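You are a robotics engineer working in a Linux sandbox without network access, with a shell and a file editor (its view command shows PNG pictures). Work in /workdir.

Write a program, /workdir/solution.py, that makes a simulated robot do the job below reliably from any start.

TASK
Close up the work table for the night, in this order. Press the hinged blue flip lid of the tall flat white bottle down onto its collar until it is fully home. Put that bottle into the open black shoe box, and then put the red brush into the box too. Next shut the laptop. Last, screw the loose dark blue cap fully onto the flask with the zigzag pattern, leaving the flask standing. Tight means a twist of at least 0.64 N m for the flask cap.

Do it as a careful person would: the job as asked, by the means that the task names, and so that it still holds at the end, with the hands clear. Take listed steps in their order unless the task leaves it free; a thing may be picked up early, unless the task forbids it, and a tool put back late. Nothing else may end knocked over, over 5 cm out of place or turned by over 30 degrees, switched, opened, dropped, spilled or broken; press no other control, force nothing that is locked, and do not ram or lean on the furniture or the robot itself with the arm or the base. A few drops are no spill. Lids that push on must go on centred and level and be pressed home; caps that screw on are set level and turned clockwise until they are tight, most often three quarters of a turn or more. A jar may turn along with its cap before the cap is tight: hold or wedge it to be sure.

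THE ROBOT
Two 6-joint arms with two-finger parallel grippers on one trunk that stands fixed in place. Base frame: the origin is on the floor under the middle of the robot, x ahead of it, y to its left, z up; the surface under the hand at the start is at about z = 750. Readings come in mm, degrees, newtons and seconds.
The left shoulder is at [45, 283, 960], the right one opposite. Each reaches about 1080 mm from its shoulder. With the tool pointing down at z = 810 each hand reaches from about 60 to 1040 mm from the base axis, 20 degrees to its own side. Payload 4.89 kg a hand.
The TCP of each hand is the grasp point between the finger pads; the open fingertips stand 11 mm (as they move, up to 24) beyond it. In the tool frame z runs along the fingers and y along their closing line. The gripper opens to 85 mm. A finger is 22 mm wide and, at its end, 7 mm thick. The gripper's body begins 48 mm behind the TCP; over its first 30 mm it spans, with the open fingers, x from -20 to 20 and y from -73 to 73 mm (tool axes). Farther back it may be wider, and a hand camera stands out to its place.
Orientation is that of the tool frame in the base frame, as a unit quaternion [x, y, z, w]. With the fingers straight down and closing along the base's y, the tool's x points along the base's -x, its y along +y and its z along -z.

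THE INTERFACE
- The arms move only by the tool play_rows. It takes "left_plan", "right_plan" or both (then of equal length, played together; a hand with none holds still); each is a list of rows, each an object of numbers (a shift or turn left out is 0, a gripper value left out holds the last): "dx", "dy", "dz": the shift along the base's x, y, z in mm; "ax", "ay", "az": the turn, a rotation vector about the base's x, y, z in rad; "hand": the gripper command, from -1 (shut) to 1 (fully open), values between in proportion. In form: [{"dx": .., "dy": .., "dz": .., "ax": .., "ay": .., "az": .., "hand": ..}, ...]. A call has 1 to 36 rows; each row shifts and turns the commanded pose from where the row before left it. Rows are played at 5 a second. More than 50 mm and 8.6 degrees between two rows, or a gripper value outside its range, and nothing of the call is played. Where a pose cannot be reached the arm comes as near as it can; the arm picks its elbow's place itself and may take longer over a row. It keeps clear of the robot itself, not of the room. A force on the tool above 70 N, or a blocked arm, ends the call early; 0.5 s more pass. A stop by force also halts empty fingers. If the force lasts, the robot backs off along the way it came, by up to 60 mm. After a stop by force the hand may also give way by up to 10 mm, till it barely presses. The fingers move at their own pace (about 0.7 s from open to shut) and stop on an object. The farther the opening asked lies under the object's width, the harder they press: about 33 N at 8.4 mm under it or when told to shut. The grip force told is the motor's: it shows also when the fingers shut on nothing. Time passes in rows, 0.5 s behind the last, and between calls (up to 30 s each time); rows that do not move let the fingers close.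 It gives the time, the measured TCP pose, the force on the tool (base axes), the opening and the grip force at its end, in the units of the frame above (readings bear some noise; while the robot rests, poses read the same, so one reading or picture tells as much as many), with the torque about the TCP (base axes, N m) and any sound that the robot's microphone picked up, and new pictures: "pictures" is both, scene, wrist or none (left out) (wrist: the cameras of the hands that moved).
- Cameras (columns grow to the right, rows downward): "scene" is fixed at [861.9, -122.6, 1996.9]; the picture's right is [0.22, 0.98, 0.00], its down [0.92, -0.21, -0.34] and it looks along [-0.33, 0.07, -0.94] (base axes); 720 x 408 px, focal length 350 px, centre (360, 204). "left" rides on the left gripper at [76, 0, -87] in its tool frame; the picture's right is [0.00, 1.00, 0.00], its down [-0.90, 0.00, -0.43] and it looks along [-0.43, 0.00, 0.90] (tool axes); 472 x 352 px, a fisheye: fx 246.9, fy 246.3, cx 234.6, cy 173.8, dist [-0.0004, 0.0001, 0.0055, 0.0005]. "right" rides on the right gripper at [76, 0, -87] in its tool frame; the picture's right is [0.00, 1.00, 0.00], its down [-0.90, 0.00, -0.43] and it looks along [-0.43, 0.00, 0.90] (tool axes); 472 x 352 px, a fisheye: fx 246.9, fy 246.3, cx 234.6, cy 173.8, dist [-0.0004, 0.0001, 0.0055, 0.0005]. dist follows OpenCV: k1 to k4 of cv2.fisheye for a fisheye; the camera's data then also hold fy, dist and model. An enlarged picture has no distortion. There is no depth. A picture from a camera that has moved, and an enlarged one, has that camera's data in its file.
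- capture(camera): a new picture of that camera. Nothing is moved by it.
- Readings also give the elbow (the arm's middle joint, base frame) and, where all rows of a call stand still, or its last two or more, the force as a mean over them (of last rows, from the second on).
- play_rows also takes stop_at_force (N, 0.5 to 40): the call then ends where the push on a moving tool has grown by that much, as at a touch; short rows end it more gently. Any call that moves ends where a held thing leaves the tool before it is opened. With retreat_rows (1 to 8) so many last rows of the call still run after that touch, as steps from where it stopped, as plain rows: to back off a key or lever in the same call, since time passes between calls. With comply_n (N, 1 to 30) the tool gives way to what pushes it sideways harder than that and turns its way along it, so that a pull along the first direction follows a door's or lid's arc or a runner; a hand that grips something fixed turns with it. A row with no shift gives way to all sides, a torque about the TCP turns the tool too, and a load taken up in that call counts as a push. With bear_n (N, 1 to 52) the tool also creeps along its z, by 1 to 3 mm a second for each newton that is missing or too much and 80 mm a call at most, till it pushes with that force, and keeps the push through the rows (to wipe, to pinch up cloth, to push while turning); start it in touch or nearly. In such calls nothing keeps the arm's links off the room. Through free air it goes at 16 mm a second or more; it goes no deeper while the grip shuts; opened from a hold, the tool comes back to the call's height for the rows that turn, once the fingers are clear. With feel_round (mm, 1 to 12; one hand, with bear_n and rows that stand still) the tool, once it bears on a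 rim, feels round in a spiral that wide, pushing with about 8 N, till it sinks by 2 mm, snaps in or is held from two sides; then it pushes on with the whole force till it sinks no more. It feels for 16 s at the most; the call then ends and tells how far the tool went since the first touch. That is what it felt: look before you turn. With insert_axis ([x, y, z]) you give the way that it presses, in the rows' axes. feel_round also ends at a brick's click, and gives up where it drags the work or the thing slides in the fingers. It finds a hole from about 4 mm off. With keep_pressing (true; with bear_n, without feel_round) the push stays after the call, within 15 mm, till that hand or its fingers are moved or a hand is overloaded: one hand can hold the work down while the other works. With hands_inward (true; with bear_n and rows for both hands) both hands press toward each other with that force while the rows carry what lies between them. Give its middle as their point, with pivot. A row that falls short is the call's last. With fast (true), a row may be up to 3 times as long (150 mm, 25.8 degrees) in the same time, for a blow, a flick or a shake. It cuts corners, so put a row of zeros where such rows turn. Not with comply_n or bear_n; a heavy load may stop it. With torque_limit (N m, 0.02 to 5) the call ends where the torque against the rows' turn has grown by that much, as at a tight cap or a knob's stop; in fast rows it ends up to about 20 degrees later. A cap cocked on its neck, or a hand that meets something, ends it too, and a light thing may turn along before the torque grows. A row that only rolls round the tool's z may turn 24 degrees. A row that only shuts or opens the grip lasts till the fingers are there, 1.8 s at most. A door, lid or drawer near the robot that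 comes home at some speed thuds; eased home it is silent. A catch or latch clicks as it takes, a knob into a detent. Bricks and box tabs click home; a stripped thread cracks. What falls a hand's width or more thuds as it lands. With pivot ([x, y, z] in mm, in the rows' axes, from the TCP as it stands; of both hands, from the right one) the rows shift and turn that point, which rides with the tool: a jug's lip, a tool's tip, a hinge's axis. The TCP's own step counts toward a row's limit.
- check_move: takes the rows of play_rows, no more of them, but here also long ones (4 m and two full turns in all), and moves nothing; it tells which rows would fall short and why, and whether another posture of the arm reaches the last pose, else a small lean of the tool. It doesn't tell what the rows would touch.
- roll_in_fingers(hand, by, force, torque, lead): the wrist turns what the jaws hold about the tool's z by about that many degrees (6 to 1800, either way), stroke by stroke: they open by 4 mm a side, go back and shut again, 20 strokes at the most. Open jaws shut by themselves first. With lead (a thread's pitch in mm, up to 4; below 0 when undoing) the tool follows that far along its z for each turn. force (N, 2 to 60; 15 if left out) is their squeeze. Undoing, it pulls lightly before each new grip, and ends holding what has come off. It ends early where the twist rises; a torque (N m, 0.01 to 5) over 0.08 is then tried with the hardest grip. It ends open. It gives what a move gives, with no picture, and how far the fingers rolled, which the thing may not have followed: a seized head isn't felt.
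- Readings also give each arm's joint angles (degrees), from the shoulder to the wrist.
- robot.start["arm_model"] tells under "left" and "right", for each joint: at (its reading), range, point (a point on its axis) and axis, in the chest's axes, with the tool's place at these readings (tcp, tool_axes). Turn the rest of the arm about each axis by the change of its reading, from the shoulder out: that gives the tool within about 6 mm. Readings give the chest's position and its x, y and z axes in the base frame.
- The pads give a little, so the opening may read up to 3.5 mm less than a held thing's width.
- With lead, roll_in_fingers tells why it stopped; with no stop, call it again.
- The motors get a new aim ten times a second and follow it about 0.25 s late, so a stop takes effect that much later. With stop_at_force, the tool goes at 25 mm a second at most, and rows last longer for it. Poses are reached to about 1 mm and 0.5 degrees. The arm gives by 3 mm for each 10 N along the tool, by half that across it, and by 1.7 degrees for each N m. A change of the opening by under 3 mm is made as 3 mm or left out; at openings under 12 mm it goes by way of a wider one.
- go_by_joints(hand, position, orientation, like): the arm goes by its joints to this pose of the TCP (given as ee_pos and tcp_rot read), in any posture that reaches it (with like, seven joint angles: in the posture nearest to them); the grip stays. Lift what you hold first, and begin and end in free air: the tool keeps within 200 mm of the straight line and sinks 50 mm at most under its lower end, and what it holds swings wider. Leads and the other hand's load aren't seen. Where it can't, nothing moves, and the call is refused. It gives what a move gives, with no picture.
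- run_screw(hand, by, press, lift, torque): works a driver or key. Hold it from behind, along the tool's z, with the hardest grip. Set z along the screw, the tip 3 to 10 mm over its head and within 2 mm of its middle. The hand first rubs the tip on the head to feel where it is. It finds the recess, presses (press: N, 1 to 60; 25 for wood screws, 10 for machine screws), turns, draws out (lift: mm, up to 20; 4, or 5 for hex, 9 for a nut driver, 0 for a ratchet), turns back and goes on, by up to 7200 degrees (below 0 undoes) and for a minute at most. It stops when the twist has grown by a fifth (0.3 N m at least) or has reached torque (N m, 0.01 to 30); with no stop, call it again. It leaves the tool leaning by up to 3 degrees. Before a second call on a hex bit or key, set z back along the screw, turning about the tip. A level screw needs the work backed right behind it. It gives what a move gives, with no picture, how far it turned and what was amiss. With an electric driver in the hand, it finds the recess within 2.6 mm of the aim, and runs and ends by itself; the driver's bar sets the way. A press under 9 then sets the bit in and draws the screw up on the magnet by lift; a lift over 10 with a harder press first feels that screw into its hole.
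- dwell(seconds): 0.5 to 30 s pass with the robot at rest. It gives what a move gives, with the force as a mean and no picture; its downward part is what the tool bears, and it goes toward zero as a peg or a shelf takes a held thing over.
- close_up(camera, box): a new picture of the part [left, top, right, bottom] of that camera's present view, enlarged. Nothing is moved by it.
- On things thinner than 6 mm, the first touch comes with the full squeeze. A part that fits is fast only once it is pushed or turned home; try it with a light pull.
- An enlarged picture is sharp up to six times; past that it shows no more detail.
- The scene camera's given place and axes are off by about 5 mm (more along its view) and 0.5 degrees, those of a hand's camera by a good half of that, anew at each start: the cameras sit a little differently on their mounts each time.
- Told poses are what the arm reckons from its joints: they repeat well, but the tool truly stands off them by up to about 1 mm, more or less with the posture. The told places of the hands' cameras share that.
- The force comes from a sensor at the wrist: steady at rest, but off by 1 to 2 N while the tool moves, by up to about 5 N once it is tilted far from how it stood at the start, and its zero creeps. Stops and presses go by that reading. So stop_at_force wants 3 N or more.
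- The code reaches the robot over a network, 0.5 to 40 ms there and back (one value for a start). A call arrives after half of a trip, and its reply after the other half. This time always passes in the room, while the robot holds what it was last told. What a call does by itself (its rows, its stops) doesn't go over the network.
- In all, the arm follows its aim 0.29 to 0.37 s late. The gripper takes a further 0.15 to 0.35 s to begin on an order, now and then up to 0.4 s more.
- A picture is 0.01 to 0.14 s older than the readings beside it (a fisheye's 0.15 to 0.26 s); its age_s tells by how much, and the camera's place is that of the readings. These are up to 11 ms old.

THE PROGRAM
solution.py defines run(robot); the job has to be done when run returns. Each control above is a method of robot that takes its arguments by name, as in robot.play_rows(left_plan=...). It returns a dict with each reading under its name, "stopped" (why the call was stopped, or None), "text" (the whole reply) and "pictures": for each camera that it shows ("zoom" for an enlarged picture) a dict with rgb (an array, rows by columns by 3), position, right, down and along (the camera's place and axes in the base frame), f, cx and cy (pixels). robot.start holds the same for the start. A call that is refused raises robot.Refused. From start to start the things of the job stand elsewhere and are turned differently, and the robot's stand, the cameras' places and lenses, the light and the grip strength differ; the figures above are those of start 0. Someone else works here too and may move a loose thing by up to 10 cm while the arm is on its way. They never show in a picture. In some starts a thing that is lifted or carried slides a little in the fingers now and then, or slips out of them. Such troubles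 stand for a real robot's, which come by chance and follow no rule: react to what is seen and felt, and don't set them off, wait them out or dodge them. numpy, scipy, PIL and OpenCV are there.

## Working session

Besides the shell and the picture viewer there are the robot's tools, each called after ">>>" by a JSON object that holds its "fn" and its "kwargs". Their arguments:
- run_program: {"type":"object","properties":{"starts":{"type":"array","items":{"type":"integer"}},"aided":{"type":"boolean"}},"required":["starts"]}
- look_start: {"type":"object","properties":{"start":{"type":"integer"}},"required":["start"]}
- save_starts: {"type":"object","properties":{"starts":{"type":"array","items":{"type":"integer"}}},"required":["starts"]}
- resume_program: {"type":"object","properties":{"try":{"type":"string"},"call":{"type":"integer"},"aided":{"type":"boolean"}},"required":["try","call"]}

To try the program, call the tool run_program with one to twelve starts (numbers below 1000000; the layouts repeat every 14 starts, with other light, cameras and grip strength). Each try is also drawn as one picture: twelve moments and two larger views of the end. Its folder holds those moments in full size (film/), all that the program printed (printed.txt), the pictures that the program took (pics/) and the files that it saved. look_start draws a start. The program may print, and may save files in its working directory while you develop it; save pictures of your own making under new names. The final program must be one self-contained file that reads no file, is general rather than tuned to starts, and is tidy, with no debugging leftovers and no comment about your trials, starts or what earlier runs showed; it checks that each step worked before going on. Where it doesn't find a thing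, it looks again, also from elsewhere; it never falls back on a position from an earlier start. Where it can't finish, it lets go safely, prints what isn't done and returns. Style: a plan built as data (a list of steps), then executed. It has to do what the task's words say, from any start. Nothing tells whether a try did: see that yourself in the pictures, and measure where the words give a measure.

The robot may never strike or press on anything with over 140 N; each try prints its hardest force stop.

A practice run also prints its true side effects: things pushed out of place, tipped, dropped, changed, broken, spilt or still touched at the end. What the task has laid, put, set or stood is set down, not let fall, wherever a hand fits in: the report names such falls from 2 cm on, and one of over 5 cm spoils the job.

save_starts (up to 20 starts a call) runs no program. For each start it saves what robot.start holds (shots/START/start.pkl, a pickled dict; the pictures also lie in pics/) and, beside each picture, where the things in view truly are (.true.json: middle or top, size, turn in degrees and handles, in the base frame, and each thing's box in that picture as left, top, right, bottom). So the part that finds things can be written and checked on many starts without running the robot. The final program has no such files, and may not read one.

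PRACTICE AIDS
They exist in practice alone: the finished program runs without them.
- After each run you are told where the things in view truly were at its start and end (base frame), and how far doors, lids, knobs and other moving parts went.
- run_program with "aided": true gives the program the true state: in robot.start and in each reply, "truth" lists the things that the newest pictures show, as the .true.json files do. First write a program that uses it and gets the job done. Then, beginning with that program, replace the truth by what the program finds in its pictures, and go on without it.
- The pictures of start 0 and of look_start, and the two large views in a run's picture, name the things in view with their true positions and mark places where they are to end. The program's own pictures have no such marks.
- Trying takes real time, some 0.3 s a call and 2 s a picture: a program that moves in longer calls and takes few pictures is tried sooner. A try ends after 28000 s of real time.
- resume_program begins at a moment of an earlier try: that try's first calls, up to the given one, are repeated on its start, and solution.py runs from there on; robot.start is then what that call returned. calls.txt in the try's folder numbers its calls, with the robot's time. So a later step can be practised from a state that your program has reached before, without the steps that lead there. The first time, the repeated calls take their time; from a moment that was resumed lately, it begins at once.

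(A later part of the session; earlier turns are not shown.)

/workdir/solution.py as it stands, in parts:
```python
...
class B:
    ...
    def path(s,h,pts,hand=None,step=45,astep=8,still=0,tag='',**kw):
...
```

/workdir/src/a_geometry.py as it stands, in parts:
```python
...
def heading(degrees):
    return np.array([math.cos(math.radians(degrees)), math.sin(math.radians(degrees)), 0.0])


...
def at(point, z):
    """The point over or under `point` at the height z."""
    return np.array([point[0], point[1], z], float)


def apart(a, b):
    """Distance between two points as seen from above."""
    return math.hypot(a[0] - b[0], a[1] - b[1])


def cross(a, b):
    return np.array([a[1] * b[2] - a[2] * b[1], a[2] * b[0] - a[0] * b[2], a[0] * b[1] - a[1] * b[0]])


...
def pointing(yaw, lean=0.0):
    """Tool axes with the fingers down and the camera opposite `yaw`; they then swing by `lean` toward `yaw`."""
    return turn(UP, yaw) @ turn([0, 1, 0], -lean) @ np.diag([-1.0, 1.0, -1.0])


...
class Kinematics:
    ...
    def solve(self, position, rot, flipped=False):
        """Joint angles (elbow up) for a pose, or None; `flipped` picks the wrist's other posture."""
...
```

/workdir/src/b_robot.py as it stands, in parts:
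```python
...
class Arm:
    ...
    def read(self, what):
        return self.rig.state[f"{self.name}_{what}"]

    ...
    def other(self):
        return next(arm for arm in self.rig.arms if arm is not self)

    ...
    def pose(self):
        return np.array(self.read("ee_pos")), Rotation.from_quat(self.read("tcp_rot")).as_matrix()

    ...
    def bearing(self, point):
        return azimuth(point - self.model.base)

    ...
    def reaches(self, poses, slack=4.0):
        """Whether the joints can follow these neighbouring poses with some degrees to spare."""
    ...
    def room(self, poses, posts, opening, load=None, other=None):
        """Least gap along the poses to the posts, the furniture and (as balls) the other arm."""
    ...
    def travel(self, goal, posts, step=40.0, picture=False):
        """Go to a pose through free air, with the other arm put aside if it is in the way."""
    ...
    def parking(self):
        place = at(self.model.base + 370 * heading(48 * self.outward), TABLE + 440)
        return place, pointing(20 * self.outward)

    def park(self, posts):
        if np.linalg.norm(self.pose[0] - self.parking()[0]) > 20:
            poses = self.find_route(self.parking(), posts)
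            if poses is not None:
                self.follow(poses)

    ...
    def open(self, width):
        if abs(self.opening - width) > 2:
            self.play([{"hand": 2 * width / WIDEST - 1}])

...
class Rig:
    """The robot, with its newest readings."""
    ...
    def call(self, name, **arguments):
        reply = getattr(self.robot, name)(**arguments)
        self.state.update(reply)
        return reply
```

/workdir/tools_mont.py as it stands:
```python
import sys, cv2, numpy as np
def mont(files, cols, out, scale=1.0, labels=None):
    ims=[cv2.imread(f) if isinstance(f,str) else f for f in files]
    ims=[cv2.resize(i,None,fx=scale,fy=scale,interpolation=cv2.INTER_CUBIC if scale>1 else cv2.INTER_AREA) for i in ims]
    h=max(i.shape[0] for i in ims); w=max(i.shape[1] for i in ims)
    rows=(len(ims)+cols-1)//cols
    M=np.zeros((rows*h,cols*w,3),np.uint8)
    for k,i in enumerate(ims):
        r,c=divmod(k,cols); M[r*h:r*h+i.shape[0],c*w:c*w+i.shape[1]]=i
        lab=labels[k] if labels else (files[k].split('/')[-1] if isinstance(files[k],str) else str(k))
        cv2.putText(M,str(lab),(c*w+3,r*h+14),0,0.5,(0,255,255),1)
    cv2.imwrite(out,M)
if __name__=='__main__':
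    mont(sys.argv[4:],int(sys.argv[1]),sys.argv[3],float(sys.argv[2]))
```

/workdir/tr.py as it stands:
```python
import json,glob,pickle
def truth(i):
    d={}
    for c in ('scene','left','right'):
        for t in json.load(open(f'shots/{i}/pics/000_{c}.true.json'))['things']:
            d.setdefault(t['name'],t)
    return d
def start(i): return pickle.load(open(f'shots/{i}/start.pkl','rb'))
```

```bash
cd /workdir; cat src/x_core.py; cat src/e7.py; cat src/e4.py; ls runs runs/011* runs/011*/* | head -60; cat shots/0/pics/000_left.true.json | head -150
```

```text
import numpy as np, time, pickle, cv2
from scipy.spatial.transform import Rotation as Rot
Z=np.array([0.,0,1])
def unit(v): v=np.asarray(v,float); return v/np.linalg.norm(v)
def heading(a): return np.array([np.cos(np.radians(a)),np.sin(np.radians(a)),0.])
def azim(v): return np.degrees(np.arctan2(v[1],v[0]))
def turn(axis,deg): return Rot.from_rotvec(unit(axis)*np.radians(deg)).as_matrix()
def down(yaw,lean=0): return turn(Z,yaw)@turn([0,1,0],-lean)@np.diag([-1.,1,-1])
class B:
    def __init__(s,robot):
        s.r=robot; s.last=robot.start; s.T={}; s.upd(robot.start)
    def upd(s,r):
        for t in r.get('truth',[]): s.T[t['name']]=t
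        if 'left_ee_pos' in r: s.last=r
        return r
    def pose(s,h): return np.array(s.last[h+'_ee_pos']),Rot.from_quat(s.last[h+'_tcp_rot']).as_matrix()
    def show(s,h,tag=''):
        l=s.last
        extra=[x[:200] for x in l['text'].split('\n') if not x.startswith(('time','left_','right_','chest','left joints','right joints'))]
        print(tag,h,l['time'],l[h+'_ee_pos'],'F',l[h+'_force'],'M',l[h+'_moment'],'w',l[h+'_grip_width'],l[h+'_gripper_force'],'q',np.round(l[h+'_joint angles']).astype(int).tolist(),*extra)
    def path(s,h,pts,hand=None,step=45,astep=8,still=0,tag='',**kw):
        p0,R0=s.pose(h); rows=[]
        for p,R in pts:
            R=R0 if R is None else R; p=p0 if p is None else np.array(p,float)
            d=p-p0; w=Rot.from_matrix(R@R0.T).as_rotvec()
            n=int(max(1,np.ceil(np.linalg.norm(d)/step),np.ceil(np.degrees(np.linalg.norm(w))/astep)))
            row=dict(dx=d[0]/n,dy=d[1]/n,dz=d[2]/n,ax=w[0]/n,ay=w[1]/n,az=w[2]/n)
            if hand is not None: row['hand']=hand
            rows+=[row]*n; p0,R0=p,R
        rows+=[dict(dx=0)]*still
        while rows:
            k=dict(kw)
            if len(rows)>36: k.pop('pictures',None)
            s.upd(s.r.play_rows(**{h+'_plan':rows[:36]},**k)); rows=rows[36:]
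            if s.last['stopped']: break
        s.show(h,tag)
        return s.last
    def move(s,h,p,R=None,**kw): return s.path(h,[(p,R)],**kw)
    def by(s,h,d,**kw): return s.move(h,s.pose(h)[0]+np.array(d,float),**kw)
    def grip(s,h,w,**kw):
        s.upd(s.r.play_rows(**{h+'_plan':[dict(hand=max(-1,min(1,w/42.5-1)))]},**kw)); s.show(h,'grip')
    def zoom(s,h,box): return s.upd(s.r.close_up(camera=h,box=box))
    def cap(s,h): return s.upd(s.r.capture(camera=h))
def run(robot):
    b=B(robot); b.show=lambda *a:None; out=[]
    def keep(r,tag): out.append((tag,r['pictures'],dict(b.last)))
    b.move('right',[520,-150,1150],down(0))
    b.move('left',[520,250,1250],down(-90,64.5))
    b.move('left',[520,200,1270],pictures='wrist')
    for yaw,w in ((0,85),(90,85),(90,58),(90,37),(90,0)):
        b.grip('right',w); b.move('right',[520,-150,1150],down(yaw)); keep(b.zoom('left',[130,70,340,280]),(yaw,w))
    b.move('right',[400,-600,1200],down(0))
    b.move('left',[520,150,1200],down(-11))
    b.move('left',[490,60,1000],down(-11,50)); keep(b.zoom('left',[150,20,330,200]),'pump')
    b.move('left',[700,30,1000],down(-11,0)); keep(b.zoom('left',[150,20,330,200]),'pump')
    b.move('left',[780,230,1080],down(-15,10)); keep(b.cap('left'),'laptop')
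    for t in b.T.values(): print(t['name'],t['centre'],t.get('size'),t.get('yaw'))
    pickle.dump(out,open('data.pkl','wb'))
def run(robot):
    b=B(robot); h='left'
    def st():
        t=b.T['cream cleaner']; l=b.T['cream cleaner flip lid']; print('    ',t['centre'],t['yaw'],'tilt',t['tilt'],'lid',l['now'])
        return t['tilt'],l['now']
    c=np.array(b.T['cream cleaner']['centre']); pv=np.array(b.T['cream cleaner flip lid']['pivot'])
    f=c-pv; f[2]=0; f=unit(f); a=azim(f)
    b.grip(h,0)
    R=down(a)
    def tcp(th,r=32,t=8):
        th=np.radians(th)
        return pv+f*(r*np.cos(th)-t*np.sin(th)-11)+Z*(r*np.sin(th)+t*np.cos(th)+23.5)
    p=tcp(90)-f*22-Z*5
    b.move(h,[p[0],p[1],1080],R); b.move(h,p,pictures='wrist')
    b.path(h,[(tcp(t),None) for t in (90,75,60,45,30,18)],step=4,pictures='wrist'); st()
    b.by(h,[0,0,-20],step=2,stop_at_force=4); st()
    b.upd(robot.play_rows(left_plan=[dict(dx=0)]*8,bear_n=30)); b.show(h,'bear'); st()
    b.by(h,[0,0,50],pictures='wrist'); st()
    b.grip(h,70)
    b.move(h,[c[0],c[1],1040],down(a+90),pictures='wrist')
    b.move(h,[c[0],c[1],930],stop_at_force=5,pictures='wrist')
    b.grip(h,0); b.by(h,[0,0,30],step=10,still=3,pictures='wrist'); st()
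    b.by(h,[0,0,120])
    bx=b.T['shoe box']; u=heading(bx['yaw']); bc=np.array(bx['centre'])
    t=bc+u*105
    b.move(h,[t[0],t[1],1080],down(bx['yaw']+180+90-0),step=25,pictures='wrist'); st()
    b.by(h,[0,0,-130]); b.by(h,[0,0,-40],stop_at_force=6,step=5); st()
    b.grip(h,70); b.by(h,[0,0,130],pictures='wrist'); st()
    # brush
    br=b.T['red sole brush']; v=heading(br['yaw']+90); g=np.array(br['centre'])+v*78; g[2]=786
    R=down(azim(-v),22)
    b.grip(h,58)
    b.move(h,g-R[:,2]*290,R,pictures='wrist'); b.move(h,g-R[:,2]*100,R,pictures='wrist')
    b.move(h,g,stop_at_force=4,pictures='both')
    b.grip(h,0); b.by(h,[0,0,20],step=10,still=3,pictures='wrist'); print(b.T['red sole brush'])
    b.by(h,v*60+Z*60); b.by(h,[0,0,200],still=3,pictures='wrist'); print(b.T['red sole brush'])
    w=np.cross(Z,u)
    t=bc+u*20+w*0
    R=down(azim(-u),0); 
    t=bc-u*125
    R=down(azim(u),22)
    b.move(h,[t[0],t[1],1060],pictures='wrist')
    b.move(h,[600,100,1060]); b.move(h,[560,120,830]); b.by(h,[0,0,-60],stop_at_force=4); b.grip(h,60); b.by(h,[0,0,280],pictures='wrist')
    # laptop
    b.grip(h,0)
    L=b.T['laptop lid']; pv=np.array(L['pivot']); f=np.cross(Z,L['axis']); f=unit(f); a=azim(f); print(f)
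    def lp(th,r=190,t=4):
        lean=np.interp(th,[0,70,120],[40,0,0]); R=down(a,lean); th=np.radians(th)
        edge=pv+f*(r*np.cos(th)-t*np.sin(th))+Z*(r*np.sin(th)+t*np.cos(th))
        return edge-R@np.array([-11 if lean<15 else -11*np.interp(lean,[15,40],[1,-1]),0,23.5]),R
    p,R=lp(120); b.move(h,[p[0],p[1],1080],R); b.move(h,p,pictures='wrist')
    for ths in ((110,100,90),(80,70,60),(50,40,30),(20,),(12,),(6,)):
        b.path(h,[lp(t) for t in ths],step=12,astep=4,still=2,pictures='wrist'); print(b.T['laptop lid'])
    b.by(h,[0,0,-40],stop_at_force=10,step=4); print(b.T['laptop lid'])
    b.by(h,[-50,0,150],pictures='both'); print(b.T['laptop lid'])
runs/011_start5/calls.txt
runs/011_start5/data.pkl
runs/011_start5/film.png
runs/011_start5/printed.txt
runs/011_start5/solution.py

runs:
002_start1
003_start0
004_start12
005_start0
006_start0
007_start0
008_start0
009_start7
010_start7
011_start5

runs/011_start5:
calls.txt
data.pkl
film
film.png
pics
printed.txt
solution.py

runs/011_start5/film:
00_0s.png
01_5s.png
02_5s.png
03_12s.png
04_12s.png
05_17s.png
06_17s.png
07_22s.png
08_22s.png
09_28s.png
10_28s.png
11_32s.png

runs/011_start5/pics:
000_left.json
000_left.png
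000_right.json
000_right.png
000_scene.json
000_scene.png
004_left.json
004_left.png
007_zoom.json
007_zoom.png
011_zoom.json
011_zoom.png
014_zoom.json
014_zoom.png
018_zoom.json
018_zoom.png
021_zoom.json
021_zoom.png
{"time_s": 0.0, "things": [{"name": "cream cleaner flip lid", "centre": [360.0, 52.0, 974.0], "handles": [[356.0, 55.0, 996.0]], "moves": "turns", "axis": [-0.57, -0.82, 0.0], "pivot": [368.0, 46.0, 957.0], "now": 110.0, "shut_open": [0.0, 150.0], "box": [91, 15, 123, 44]}, {"name": "cream cleaner", "centre": [385.0, 35.0, 853.0], "size": [80.0, 46.0, 205.0], "yaw": 56.0, "tilt": 0, "foot_top_z": [750.0, 955.0], "box": [89, 26, 166, 73]}, {"name": "shoe box", "centre": [456.0, 375.0, 808.0], "size": [311.0, 191.0, 116.0], "yaw": -173.0, "tilt": 0, "foot_top_z": [750.0, 866.0], "box": [247, -9, 373, 165]}, {"name": "red sole brush", "centre": [726.0, 9.0, 770.0], "size": [37.0, 192.0, 40.0], "yaw": 79.0, "tilt": 0, "foot_top_z": [750.0, 790.0], "box": [141, 150, 160, 214]}, {"name": "laptop lid", "centre": [777.0, 268.0, 866.0], "handles": [[740.0, 279.0, 967.0]], "moves": "turns", "axis": [-0.27, -0.96, 0.0], "pivot": [819.0, 257.0, 766.0], "now": 111.0, "shut_open": [0.0, 111.0], "box": [171, 200, 321, 257]}, {"name": "zigzag-patterned flask", "centre": [522.0, -465.0, 850.0], "size": [74.0, 74.0, 200.0], "yaw": 49.0, "tilt": 0, "foot_top_z": [750.0, 950.0], "box": [-41, 110, 23, 159]}, {"name": "foam cleaner pump", "centre": [696.0, 77.0, 908.0], "handles": [[700.0, 79.0, 919.0]], "moves": "slides", "axis": [0.0, 0.0, -1.0], "now": -0.0, "shut_open": [0.0, 13.0], "box": [145, 194, 166, 215]}, {"name": "flask cap", "centre": [500.0, -350.0, 761.0], "size": [66.0, 66.0, 23.0], "yaw": 90.0, "tilt": 0, "foot_top_z": [750.0, 773.0], "box": [22, 100, 44, 127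]}, {"name": "pump collar", "centre": [700.0, 79.0, 823.0], "size": [44.0, 44.0, 132.0], "yaw": -60.0, "tilt": 0, "foot_top_z": [757.0, 889.0], "box": [153, 188, 174, 208]}, {"name": "stiff nylon shoe brush", "centre": [725.0, -408.0, 768.0], "size": [31.0, 92.0, 36.0], "yaw": 99.0, "tilt": 0, "foot_top_z": [750.0, 786.0], "box": [27, 169, 48, 199]}, {"name": "narrow detail brush", "centre": [732.0, -327.0, 755.0], "size": [16.0, 172.0, 10.0], "yaw": 107.0, "tilt": 0, "foot_top_z": [750.0, 760.0], "box": [43, 159, 56, 185]}]}
```

View /workdir/start0/pics/000_scene.png

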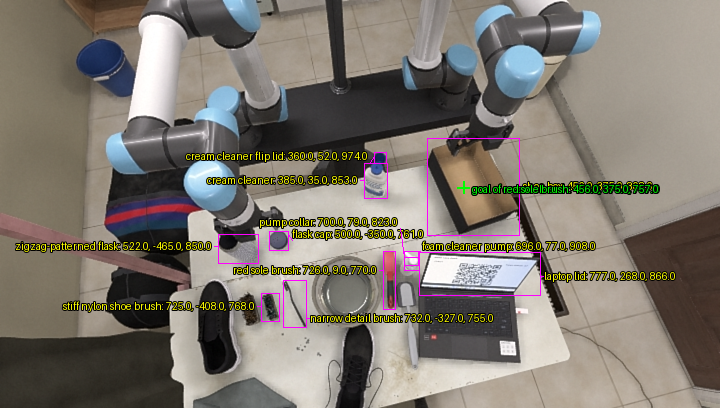

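View /workdir/start0/pics/000_left.png

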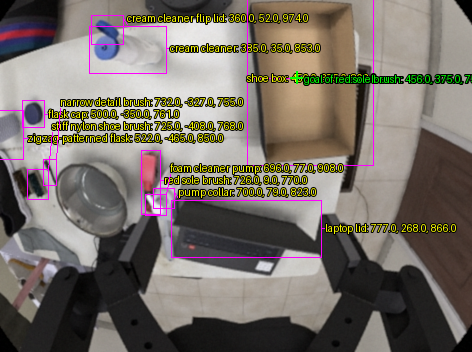

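View /workdir/start0/pics/000_right.png

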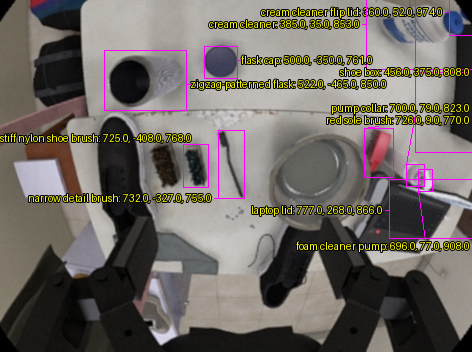

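```bash
cd /workdir; cat > src/_head.py <<'EOF'
"""Close up the work table: bottle lid, bottle and brush into the box, laptop shut, cap onto the flask."""
import itertools
import math

import cv2
import numpy as np
from scipy import ndimage, optimize
from scipy.spatial.distance import cdist
from scipy.spatial.transform import Rotation

# Lengths are in mm, angles in degrees, forces in N.
UP = np.array([0.0, 0.0, 1.0])
TABLE = 750.0
STAND_FRONT, STAND_TOP = 200.0, 800.0
WIDEST = 85.0
FAR = 60.0


EOF
cat > src/d1.py <<'EOF'


import pickle, time
def run(robot):
    rig = Rig(robot); out = []; T = {}
    def note(r):
        for t in r.get('truth', []): T[t['name']] = t
    note(robot.start)
    for n in ('left', 'right'):
        out.append(('start', n, robot.start['pictures'][n], {k: v for k, v in rig.state.items() if k not in ('pictures', 'truth')}))
    posts = np.array([[x, y, 1010, 60] for x in range(250, 1100, 80) for y in range(-700, 600, 80)], float)
    t0 = time.time()
    for arm in rig.arms:
        arm.other.park(posts)
        for x, y in ((330, 400), (330, 130), (560, 130), (560, 400), (730, 400), (700, 130)):
            goal = (np.array([x + 76, y * arm.outward, 1160.0]), pointing(0))
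            if not arm.reaches([goal]):
                print('unreachable', arm.name, x, y); continue
            arm.travel(goal, posts)
            r = rig.call('capture', camera=arm.name); note(r)
            print(arm.name, np.round(arm.pose[0] - goal[0], 1), np.round(arm.read('joint angles')), round(time.time() - t0), rig.state['time'])
            out.append(('survey', arm.name, r['pictures'][arm.name], {k: v for k, v in rig.state.items() if k not in ('pictures', 'truth')}))
    pickle.dump((out, T), open('data.pkl', 'wb'))
EOF
cat src/_head.py src/a_geometry.py src/b_robot.py src/d1.py > solution.py
cat > tmp/t5.py <<'EOF'
import sys; sys.path.insert(0,'/workdir')
from solution import *
import tr, time
class R: start=tr.start(0)
rig=Rig(R)
for arm in rig.arms:
    for yaw in (-150,-90,0,90,150):
        p=np.array([500,200*arm.outward,1000.]); print(arm.name,yaw, round(arm.bearing(p)), np.round(arm.model.solve(p,pointing(yaw))))
    print(arm.parking()[0], np.round(arm.model.solve(*arm.parking())))
print({k:(v if k!='rgb' else v.shape) for k,v in R.start['pictures']['left'].items()})
EOF
python3 tmp/t5.py
```

```text
left -150 -27 [  11.    1.  110.  111.   90. -139.]
left -90 -27 [ 11.   1. 110. 111.  90. -79.]
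left 0 -27 [ 11.   1. 110. 111.  90.  11.]
left 90 -27 [ 11.   1. 110. 111.  90. 101.]
left 150 -27 [ 11.   1. 110. 111.  90. 161.]
[ 307.47832435  695.06358543 1190.        ] [-69. -19.  99.  80.  90. -49.]
right -150 27 [ 11.   1. 110. 111.  90. 161.]
right -90 27 [ 11.   1. 110. 111.  90. 101.]
right 0 27 [ 11.   1. 110. 111.  90.  11.]
right 90 27 [ 11.   1. 110. 111.  90. -79.]
right 150 27 [  11.    1.  110.  111.   90. -139.]
[ 307.47832435 -694.86358543 1190.        ] [-69. -19.  99.  80.  90. -49.]
{'position': array([ 430.8,  238.4, 1312.4]), 'right': array([-0.0018,  1.    , -0.0021]), 'down': array([0.9033, 0.0026, 0.4291]), 'along': array([ 0.4291, -0.001 , -0.9033]), 'f': 246.9, 'cx': 234.6, 'cy': 173.8, 'fy': 246.3, 'dist': array([-0.0004,  0.0001,  0.0055,  0.0005]), 'model': 'fisheye', 'age_s': 0.167, 'rgb': (352, 472, 3)}
```

```bash
cd /workdir; sed -i "s/            r = rig.call('capture', camera=arm.name); note(r)/            rig.call('dwell', seconds=0.5); r = rig.call('capture', camera=arm.name); note(r)/" src/d1.py; cat src/_head.py src/a_geometry.py src/b_robot.py src/d1.py > solution.py
```

```text
(no output)
```

>>> {"fn": "run_program", "kwargs": {"starts": [0,1], "aided": true}}

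```text
start 0: the program crashed; ended at 34 s after 30 calls; force stops 0; side effects: none; picture: runs/012_start0/film.png
truly, at the start (base frame, mm): cream cleaner flip lid middle [360.0, 52.0, 974.0], turned to 110.0 degrees (shut 0.0, open 150.0); cream cleaner middle [385.0, 35.0, 853.0], turned 56.0 degrees; shoe box middle [456.0, 375.0, 808.0], turned -173.0 degrees; red sole brush middle [726.0, 9.0, 770.0], turned 79.0 degrees; laptop lid middle [777.0, 268.0, 866.0], turned to 111.0 degrees (shut 0.0, open 111.0); zigzag-patterned flask middle [522.0, -465.0, 850.0], turned 49.0 degrees; foam cleaner pump middle [696.0, 77.0, 908.0], slid to -0.0 (shut 0.0, open 13.0); flask cap middle [500.0, -350.0, 761.0], turned 90.0 degrees; pump collar middle [700.0, 79.0, 823.0], turned -60.0 degrees; stiff nylon shoe brush middle [725.0, -408.0, 768.0], turned 99.0 degrees; narrow detail brush middle [732.0, -327.0, 755.0], turned 107.0 degrees
truly, at the end (base frame, mm): cream cleaner flip lid middle [360.0, 52.0, 974.0], turned to 110.0 degrees (shut 0.0, open 150.0); cream cleaner middle [385.0, 35.0, 853.0], turned 56.0 degrees; shoe box middle [456.0, 375.0, 808.0], turned -173.0 degrees; red sole brush middle [726.0, 9.0, 770.0], turned 79.0 degrees; laptop lid middle [777.0, 268.0, 866.0], turned to 111.0 degrees (shut 0.0, open 111.0); zigzag-patterned flask middle [522.0, -465.0, 850.0], turned 49.0 degrees; foam cleaner pump middle [696.0, 77.0, 908.0], slid to -0.0 (shut 0.0, open 13.0); pump collar middle [700.0, 79.0, 823.0], turned -60.0 degrees; foam cleaner bottle middle [700.0, 79.0, 812.0], turned -60.0 degrees; tongue of the black left trainer middle [748.0, -581.0, 838.0], turned to -0.0 degrees (shut 0.0, open 50.0);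 laptop grave key middle [834.0, 116.0, 765.0], slid to -0.0 (shut 0.0, open 2.0); laptop one key middle [839.0, 134.0, 765.0], slid to -0.0 (shut 0.0, open 2.0); laptop two key middle [844.0, 152.0, 765.0], slid to -0.0 (shut 0.0, open 2.0); laptop tab key middle [854.0, 115.0, 765.0], slid to -0.0 (shut 0.0, open 2.0); stiff nylon shoe brush middle [725.0, -408.0, 768.0], turned 99.0 degrees; laptop three key middle [849.0, 170.0, 765.0], slid to -0.0 (shut 0.0, open 2.0)
truly, parts that move: cream cleaner flip lid turns from 0 (shut) to 150 (open) degrees: 110 at the start, 110 to 110 on the way, 110 at the end; laptop lid turns from 0 (shut) to 111 (open) degrees: 111 at the start, 111 to 111 on the way, 111 at the end; foam cleaner pump slides from 0 (shut) to 13 (open) mm: -0 at the start, -0 to -0 on the way, -0 at the end; laptop backspace key slides from 0 (shut) to 2 (open) mm: -0 at the start, -0 to -0 on the way, -0 at the end; laptop backslash key slides from 0 (shut) to 2 (open) mm: -0 at the start, -0 to -0 on the way, -0 at the end; laptop enter key slides from 0 (shut) to 2 (open) mm: -0 at the start, -0 to -0 on the way, -0 at the end; laptop right shift key slides from 0 (shut) to 2 (open) mm: -0 at the start, -0 to -0 on the way, -0 at the end; laptop equals key slides from 0 (shut) to 2 (open) mm: -0 at the start, -0 to -0 on the way, -0 at the end
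left [ 0.1 -0.8  0.2] [-19. -23.   0. 106.  82.  90. -19.] 2 3.5
left [-0.3  0.8  0.5] [23. -8.  0. 95. 87. 90. 23.] 4 7.3
left [-0.3 -0.3 -0.3] [15. 19.  0. 65. 84. 90. 14.] 6 10.4
left [ 0.4  0.2 -0.4] [-11.  10.   0.  77.  87.  90. -11.] 8 13.7
left [-0.1  0.1 -0.2] [-9. 37.  0. 38. 75. 90. -9.] 9 17.0
left [ 0.5 -0.1 -0.1] [12. 44.  0. 26. 70. 90. 12.] 11 20.4
right [ 0.3  0.4 -0.3] [-19. -24.   0. 106.  82.  90. -20.] 13 23.9
right [-0.2  0.1 -0.1] [23. -8.  0. 95. 87. 90. 23.] 16 27.6
right [ 0.1 -0.1 -0.4] [15. 20.  0. 64. 84. 90. 15.] 17 30.7
right [-0.3  0.4  0.3] [-11.  10.   0.  77.  86.  90. -11.] 20 34.1
Traceback (most recent call last):
  File "solution.py", line 383, in run
    arm.travel(goal, posts)
    ~~~~~~~~~~^^^^^^^^^^^^^
  File "solution.py", line 284, in travel
    raise Stuck(f"the {self.name} arm has no free way")
<run_path>.Stuck: the right arm has no free way

start 1: the program crashed; ended at 34 s after 30 calls; force stops 0; side effects: none; picture: runs/012_start1/film.png
truly, at the start (base frame, mm): cream cleaner flip lid middle [514.0, 150.0, 974.0], turned to 110.0 degrees (shut 0.0, open 150.0); cream cleaner middle [543.0, 141.0, 853.0], turned 74.0 degrees; shoe box middle [435.0, 434.0, 808.0], turned -165.0 degrees; red sole brush middle [676.0, 9.0, 770.0], turned 78.0 degrees; laptop lid middle [728.0, 268.0, 866.0], turned to 111.0 degrees (shut 0.0, open 111.0); zigzag-patterned flask middle [453.0, -151.0, 850.0], turned 52.0 degrees; foam cleaner pump middle [646.0, 77.0, 908.0], slid to -0.0 (shut 0.0, open 13.0); pump collar middle [650.0, 79.0, 823.0], turned -60.0 degrees; steel bowl middle [687.0, -144.0, 798.0], turned 90.0 degrees
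truly, at the end (base frame, mm): cream cleaner flip lid middle [514.0, 150.0, 974.0], turned to 110.0 degrees (shut 0.0, open 150.0); cream cleaner middle [543.0, 141.0, 853.0], turned 74.0 degrees; shoe box middle [435.0, 434.0, 808.0], turned -165.0 degrees; red sole brush middle [676.0, 9.0, 770.0], turned 78.0 degrees; laptop lid middle [728.0, 268.0, 866.0], turned to 111.0 degrees (shut 0.0, open 111.0); zigzag-patterned flask middle [453.0, -151.0, 850.0], turned 52.0 degrees; foam cleaner pump middle [646.0, 77.0, 908.0], slid to -0.0 (shut 0.0, open 13.0); pump collar middle [650.0, 79.0, 823.0], turned -60.0 degrees; tongue of the black left trainer middle [698.0, -581.0, 838.0], turned to -0.0 degrees (shut 0.0, open 50.0); dark grey towel middle [943.0, -594.0, 1272.0], its own corners [[1179.0, -548.0, 1024.0], [719.0, -591.0, 1045.0], [708.0, -639.0, 1023.0], [1157.0, -561.0, 1042.0]], 5% lying open; foam cleaner bottle middle [650.0, 79.0, 812.0], turned -60.0 degrees; stiff nylon shoe brush middle [675.0, -408.0, 768.0], turned 99.0 degrees; laptop f one key middle [774.0, 138.0, 765.0], slid to -0.0 (shut 0.0, open 2.0); laptop one key middle [789.0, 134.0, 765.0], slid to -0.0 (shut 0.0, open 2.0); laptop esc key middle [769.0, 120.0, 765.0], slid to -0.0 (shut 0.0, open 2.0); laptop grave key middle [784.0, 115.0, 765.0], slid to -0.0 (shut 0.0, open 2.0)
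truly, parts that move: cream cleaner flip lid turns from 0 (shut) to 150 (open) degrees: 110 at the start, 110 to 110 on the way, 110 at the end; laptop lid turns from 0 (shut) to 111 (open) degrees: 111 at the start, 111 to 111 on the way, 111 at the end; foam cleaner pump slides from 0 (shut) to 13 (open) mm: -0 at the start, -0 to -0 on the way, -0 at the end; laptop esc key slides from 0 (shut) to 2 (open) mm: -0 at the start, -0 to -0 on the way, -0 at the end; laptop f one key slides from 0 (shut) to 2 (open) mm: -0 at the start, -0 to -0 on the way, -0 at the end; laptop f two key slides from 0 (shut) to 2 (open) mm: -0 at the start, -0 to -0 on the way, -0 at the end; laptop grave key slides from 0 (shut) to 2 (open) mm: -0 at the start, -0 to -0 on the way, -0 at the end; laptop one key slides from 0 (shut) to 2 (open) mm: -0 at the start, -0 to -0 on the way, -0 at the end
left [-0.2 -0.4 -0.2] [-19. -24.   0. 106.  82.  90. -19.] 2 2.7
left [0.1 0.6 0.2] [23. -8.  0. 95. 87. 90. 23.] 4 6.5
left [0.  0.  0.1] [15. 19.  0. 65. 84. 90. 15.] 5 9.6
left [-0.4 -0.3  0. ] [-11.   9.   0.  78.  87.  90. -11.] 7 12.9
left [ 0.1 -0.1 -0.4] [-9. 37.  0. 38. 75. 90. -9.] 9 16.2
left [0.1 1.  0.3] [12. 43.  0. 27. 70. 90. 12.] 11 19.5
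right [-0.2 -0.1 -0.1] [-20. -24.   0. 106.  82.  90. -20.] 13 23.5
right [-0.3  0.2 -0.1] [23. -8.  0. 95. 87. 90. 23.] 16 27.2
right [ 0.2 -0.1 -0.3] [15. 19.  0. 64. 84. 90. 15.] 18 30.3
right [ 0.6  0.1 -0.6] [-12.   9.   0.  78.  87.  90. -12.] 20 33.6
Traceback (most recent call last):
  File "solution.py", line 383, in run
    arm.travel(goal, posts)
    ~~~~~~~~~~^^^^^^^^^^^^^
  File "solution.py", line 284, in travel
    raise Stuck(f"the {self.name} arm has no free way")
<run_path>.Stuck: the right arm has no free way
```

```bash
cd /workdir; ls runs/012_start1/pics runs/012_start1/film; python3 tools_mont.py 3 1 tmp/m.png runs/012_start1/pics/0*[0-9]_right.png
```

```text
runs/012_start1/film:
00_0s.png
01_5s.png
02_5s.png
03_12s.png
04_12s.png
05_19s.png
06_19s.png
07_26s.png
08_26s.png
09_33s.png
10_33s.png
11_34s.png

runs/012_start1/pics:
000_left.json
000_left.png
000_right.json
000_right.png
000_scene.json
000_scene.png
003_left.json
003_left.png
007_left.json
007_left.png
010_left.json
010_left.png
014_left.json
014_left.png
017_left.json
017_left.png
021_left.json
021_left.png
024_right.json
024_right.png
028_right.json
028_right.png
031_right.json
031_right.png
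035_right.json
035_right.png
```

View /workdir/tmp/m.png

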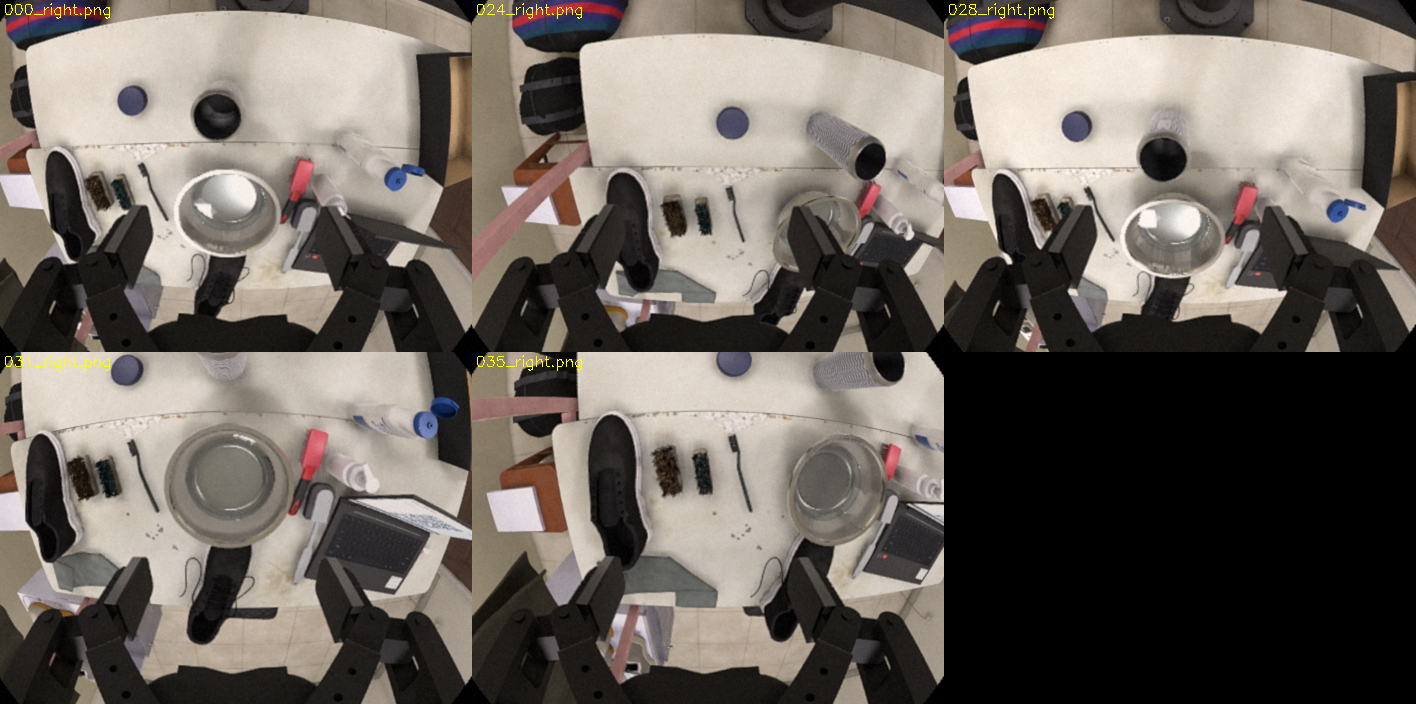

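View /workdir/runs/012_start1/film.png

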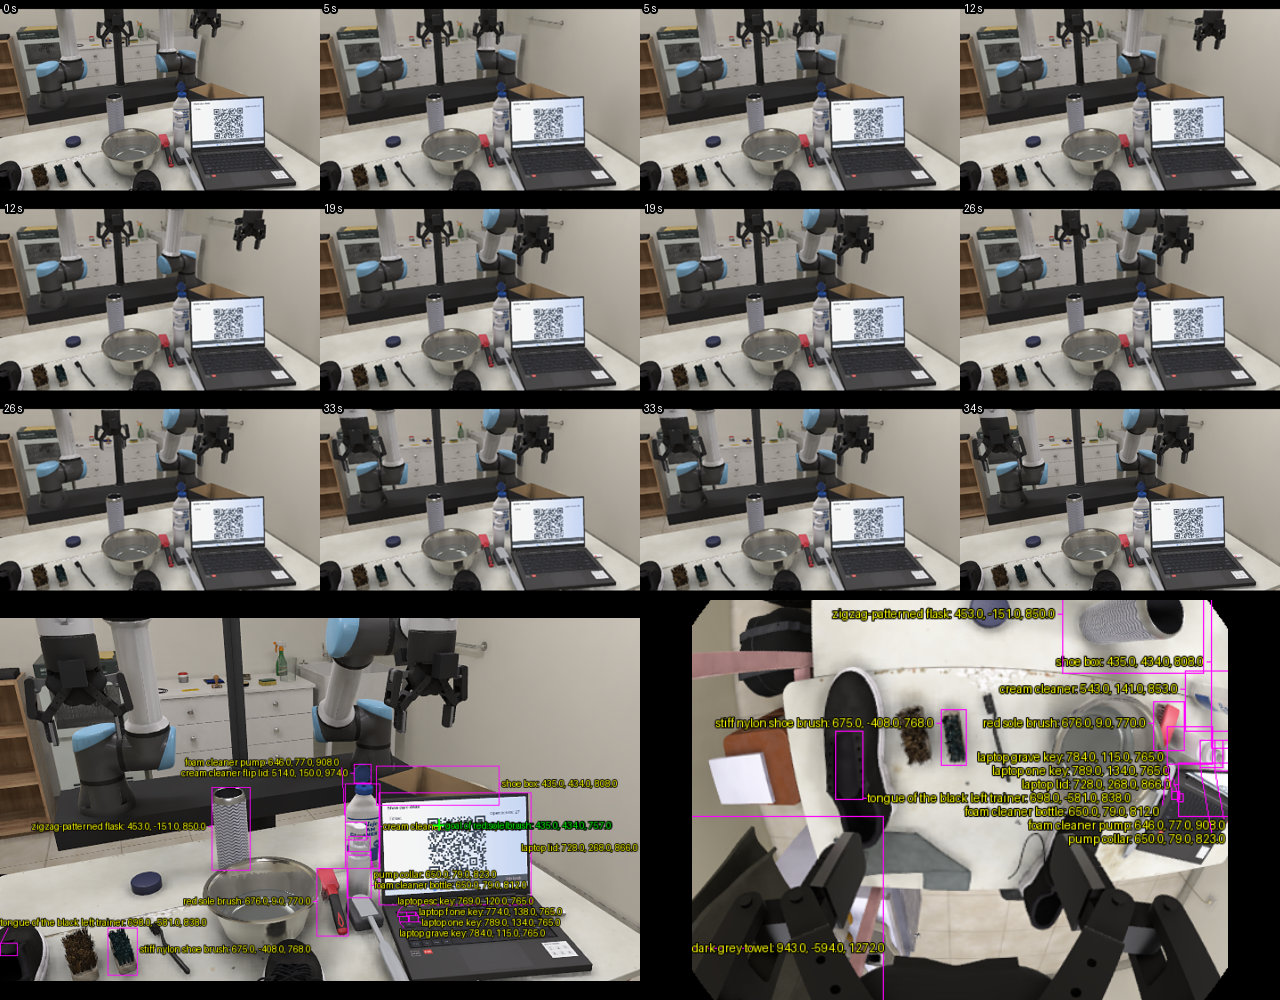

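```bash
cd /workdir
sed -i "s/for x in range(250, 1100, 80)/for x in range(350, 1100, 80)/; s/((330, 400), (330, 130), (560, 130), (560, 400), (730, 400), (700, 130))/((330, 400), (330, 130), (560, 130), (560, 400), (700, 130), (730, 330))/" src/d1.py
sed -i "s/            print(arm.name, np.round.*$//" src/d1.py
cat src/_head.py src/a_geometry.py src/b_robot.py src/d1.py > solution.py
cat > fake.py <<'EOF'
"""kinematic stand-in for the robot (dev only)"""
import numpy as np, copy
from scipy.spatial.transform import Rotation
class Fake:
    class Refused(Exception): pass
    def __init__(s, start, K):
        s.start=start; s.st=dict(start); s.K={n:K(start['arm_model'][n],np.array(start['chest position'])) for n in ('left','right')}; s.rows=0; s.log=[]
    def play_rows(s, left_plan=None, right_plan=None, **k):
        for n,pl in (('left',left_plan),('right',right_plan)):
            if not pl: continue
            assert len(pl)<=36
            p=np.array(s.st[n+'_ee_pos'],float); R=Rotation.from_quat(s.st[n+'_tcp_rot'])
            for r in pl:
                d=np.array([r.get(a,0) for a in ('dx','dy','dz')]); w=np.array([r.get(a,0) for a in ('ax','ay','az')])
                assert np.linalg.norm(d)<=50 and np.degrees(np.linalg.norm(w))<=8.6,(d,w)
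                p=p+d; R=Rotation.from_rotvec(w)*R; s.rows+=1
                if 'hand' in r: s.st[n+'_grip_width']=(r['hand']+1)*42.5
            q=s.K[n].solve(p,R.as_matrix()); j=np.zeros(7); j[s.K[n].real]=q
            s.st.update({n+'_ee_pos':p.tolist(),n+'_tcp_rot':R.as_quat().tolist(),n+'_joint angles':j.tolist()})
        s.st['stopped']=None
        return dict(s.st)
    def dwell(s,seconds): return dict(s.st)
    def capture(s,camera): return dict(s.st)
EOF
cat > tmp/t6.py <<'EOF'
import sys,os; sys.path.insert(0,'/workdir')
import solution as S, tr, fake, time
for i in range(14):
    st=tr.start(i); os.chdir('tmp')
    r=fake.Fake(st,S.Kinematics); t=time.time(); S.run(r); os.chdir('..'); print(i,r.rows,round(time.time()-t,2),r.st['left_ee_pos'])
EOF
python3 tmp/t6.py
```

```text
0 142 0.17 [307.4783243527775, 695.0635854266359, 1190.0]
1 142 0.18 [307.57832435277754, 695.0635854266359, 1190.0]
2 143 0.18 [307.57832435277754, 695.0635854266359, 1190.0]
3 143 0.19 [307.57832435277754, 695.0635854266359, 1190.0]
4 143 0.18 [307.67832435277757, 695.0635854266359, 1190.0]
5 145 0.19 [307.4783243527775, 694.9635854266359, 1190.0]
6 140 0.17 [307.67832435277757, 694.8635854266358, 1190.0]
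7 142 0.18 [307.57832435277754, 695.0635854266359, 1190.0]
8 143 0.17 [307.57832435277754, 694.9635854266359, 1190.0]
9 144 0.18 [307.57832435277754, 694.9635854266359, 1190.0]
10 141 0.17 [307.67832435277757, 694.8635854266358, 1190.0]
11 145 0.16 [307.67832435277757, 694.9635854266359, 1190.0]
12 143 0.17 [307.67832435277757, 694.7635854266359, 1190.0]
13 140 0.18 [307.57832435277754, 694.9635854266359, 1190.0]
```

```bash
cd /workdir; cat > src/d1.py <<'EOF'


import pickle, time
def run(robot):
    rig = Rig(robot); out = []; T = {}
    def note(r):
        for t in r.get('truth', []): T[t['name']] = t
    def shot(tag, arm, zoom=None):
        rig.call('dwell', seconds=0.5)
        r = rig.call('capture', camera=arm.name); note(r)
        out.append((tag, arm.name, r['pictures'][arm.name], {k: v for k, v in rig.state.items() if k not in ('pictures', 'truth')}))
        if zoom:
            r = rig.call('close_up', camera=arm.name, box=zoom)
            out.append((tag + '_zoom', arm.name, r['pictures']['zoom'], {k: v for k, v in rig.state.items() if k not in ('pictures', 'truth')}))
    note(robot.start)
    for n in ('left', 'right'):
        out.append(('start', n, robot.start['pictures'][n], {k: v for k, v in rig.state.items() if k not in ('pictures', 'truth')}))
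    posts = np.array([[x, y, 1010, 60] for x in range(350, 1100, 80) for y in range(-700, 600, 80)], float)
    for arm in rig.arms:
        arm.other.park(posts)
        for x, y in ((330, 400), (330, 130), (560, 130), (700, 130), (730, 330), (560, 400)):
            goal = (np.array([x + 76, y * arm.outward, 1160.0]), pointing(0))
            if arm.reaches([goal]):
                arm.travel(goal, posts); shot('survey', arm)
    P = lambda n: np.array(T[n]['centre'])
    bx = T['shoe box']; u = heading(bx['yaw']); w = cross(UP, u)
    posts = [[*P('cream cleaner')[:2], 1000, 45], [*P('zigzag-patterned flask')[:2], 950, 38]]
    posts += [[*(P('shoe box') + a * u + b * w)[:2], 866, 40] for a in (-125, -60, 0, 60, 125) for b in (-65, 0, 65)]
    lid = T['laptop lid']
    posts += [[*(np.array(lid['handles'][0]) + a * np.array(lid['axis']))[:2], 970, 30] for a in range(-150, 151, 30)]
    o = np.array(lid['pivot']) - [769, 257, 766]
    posts += [[687 + o[0], -143 + o[1], 846, 113], [650 + o[0], 79 + o[1], 925, 35]]
    posts = np.array(posts, float)
    def views(tag, point, z, yaws, zoom=None, ahead=0):
        for arm in sorted(rig.arms, key=lambda a: apart(a.model.base, point)):
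            goals = [(at(point, z) + ahead * heading(arm.bearing(point) + y), pointing(arm.bearing(point) + y)) for y in yaws]
            goals = [g for g in goals if arm.room([g], posts, 85) > 15]
            for g in goals:
                try:
                    arm.other.park(posts); arm.travel(g, posts); shot(tag, arm, zoom)
                except Stuck as e: print(tag, e)
            return
    views('flask', P('zigzag-patterned flask'), 1000, (-90, 90), [135, 95, 335, 295])
    views('cap', P('flask cap'), 850, (-90, 0, 90), [155, 90, 315, 250])
    views('bottle', P('cream cleaner'), 1060, (-100, 0, 100))
    views('brush', P('red sole brush'), 1040, (-120, -40, 40, 120), ahead=-30)
    pickle.dump((out, T), open('data.pkl', 'wb'))
EOF
cat src/_head.py src/a_geometry.py src/b_robot.py src/d1.py > solution.py
```

```text
(no output)
```

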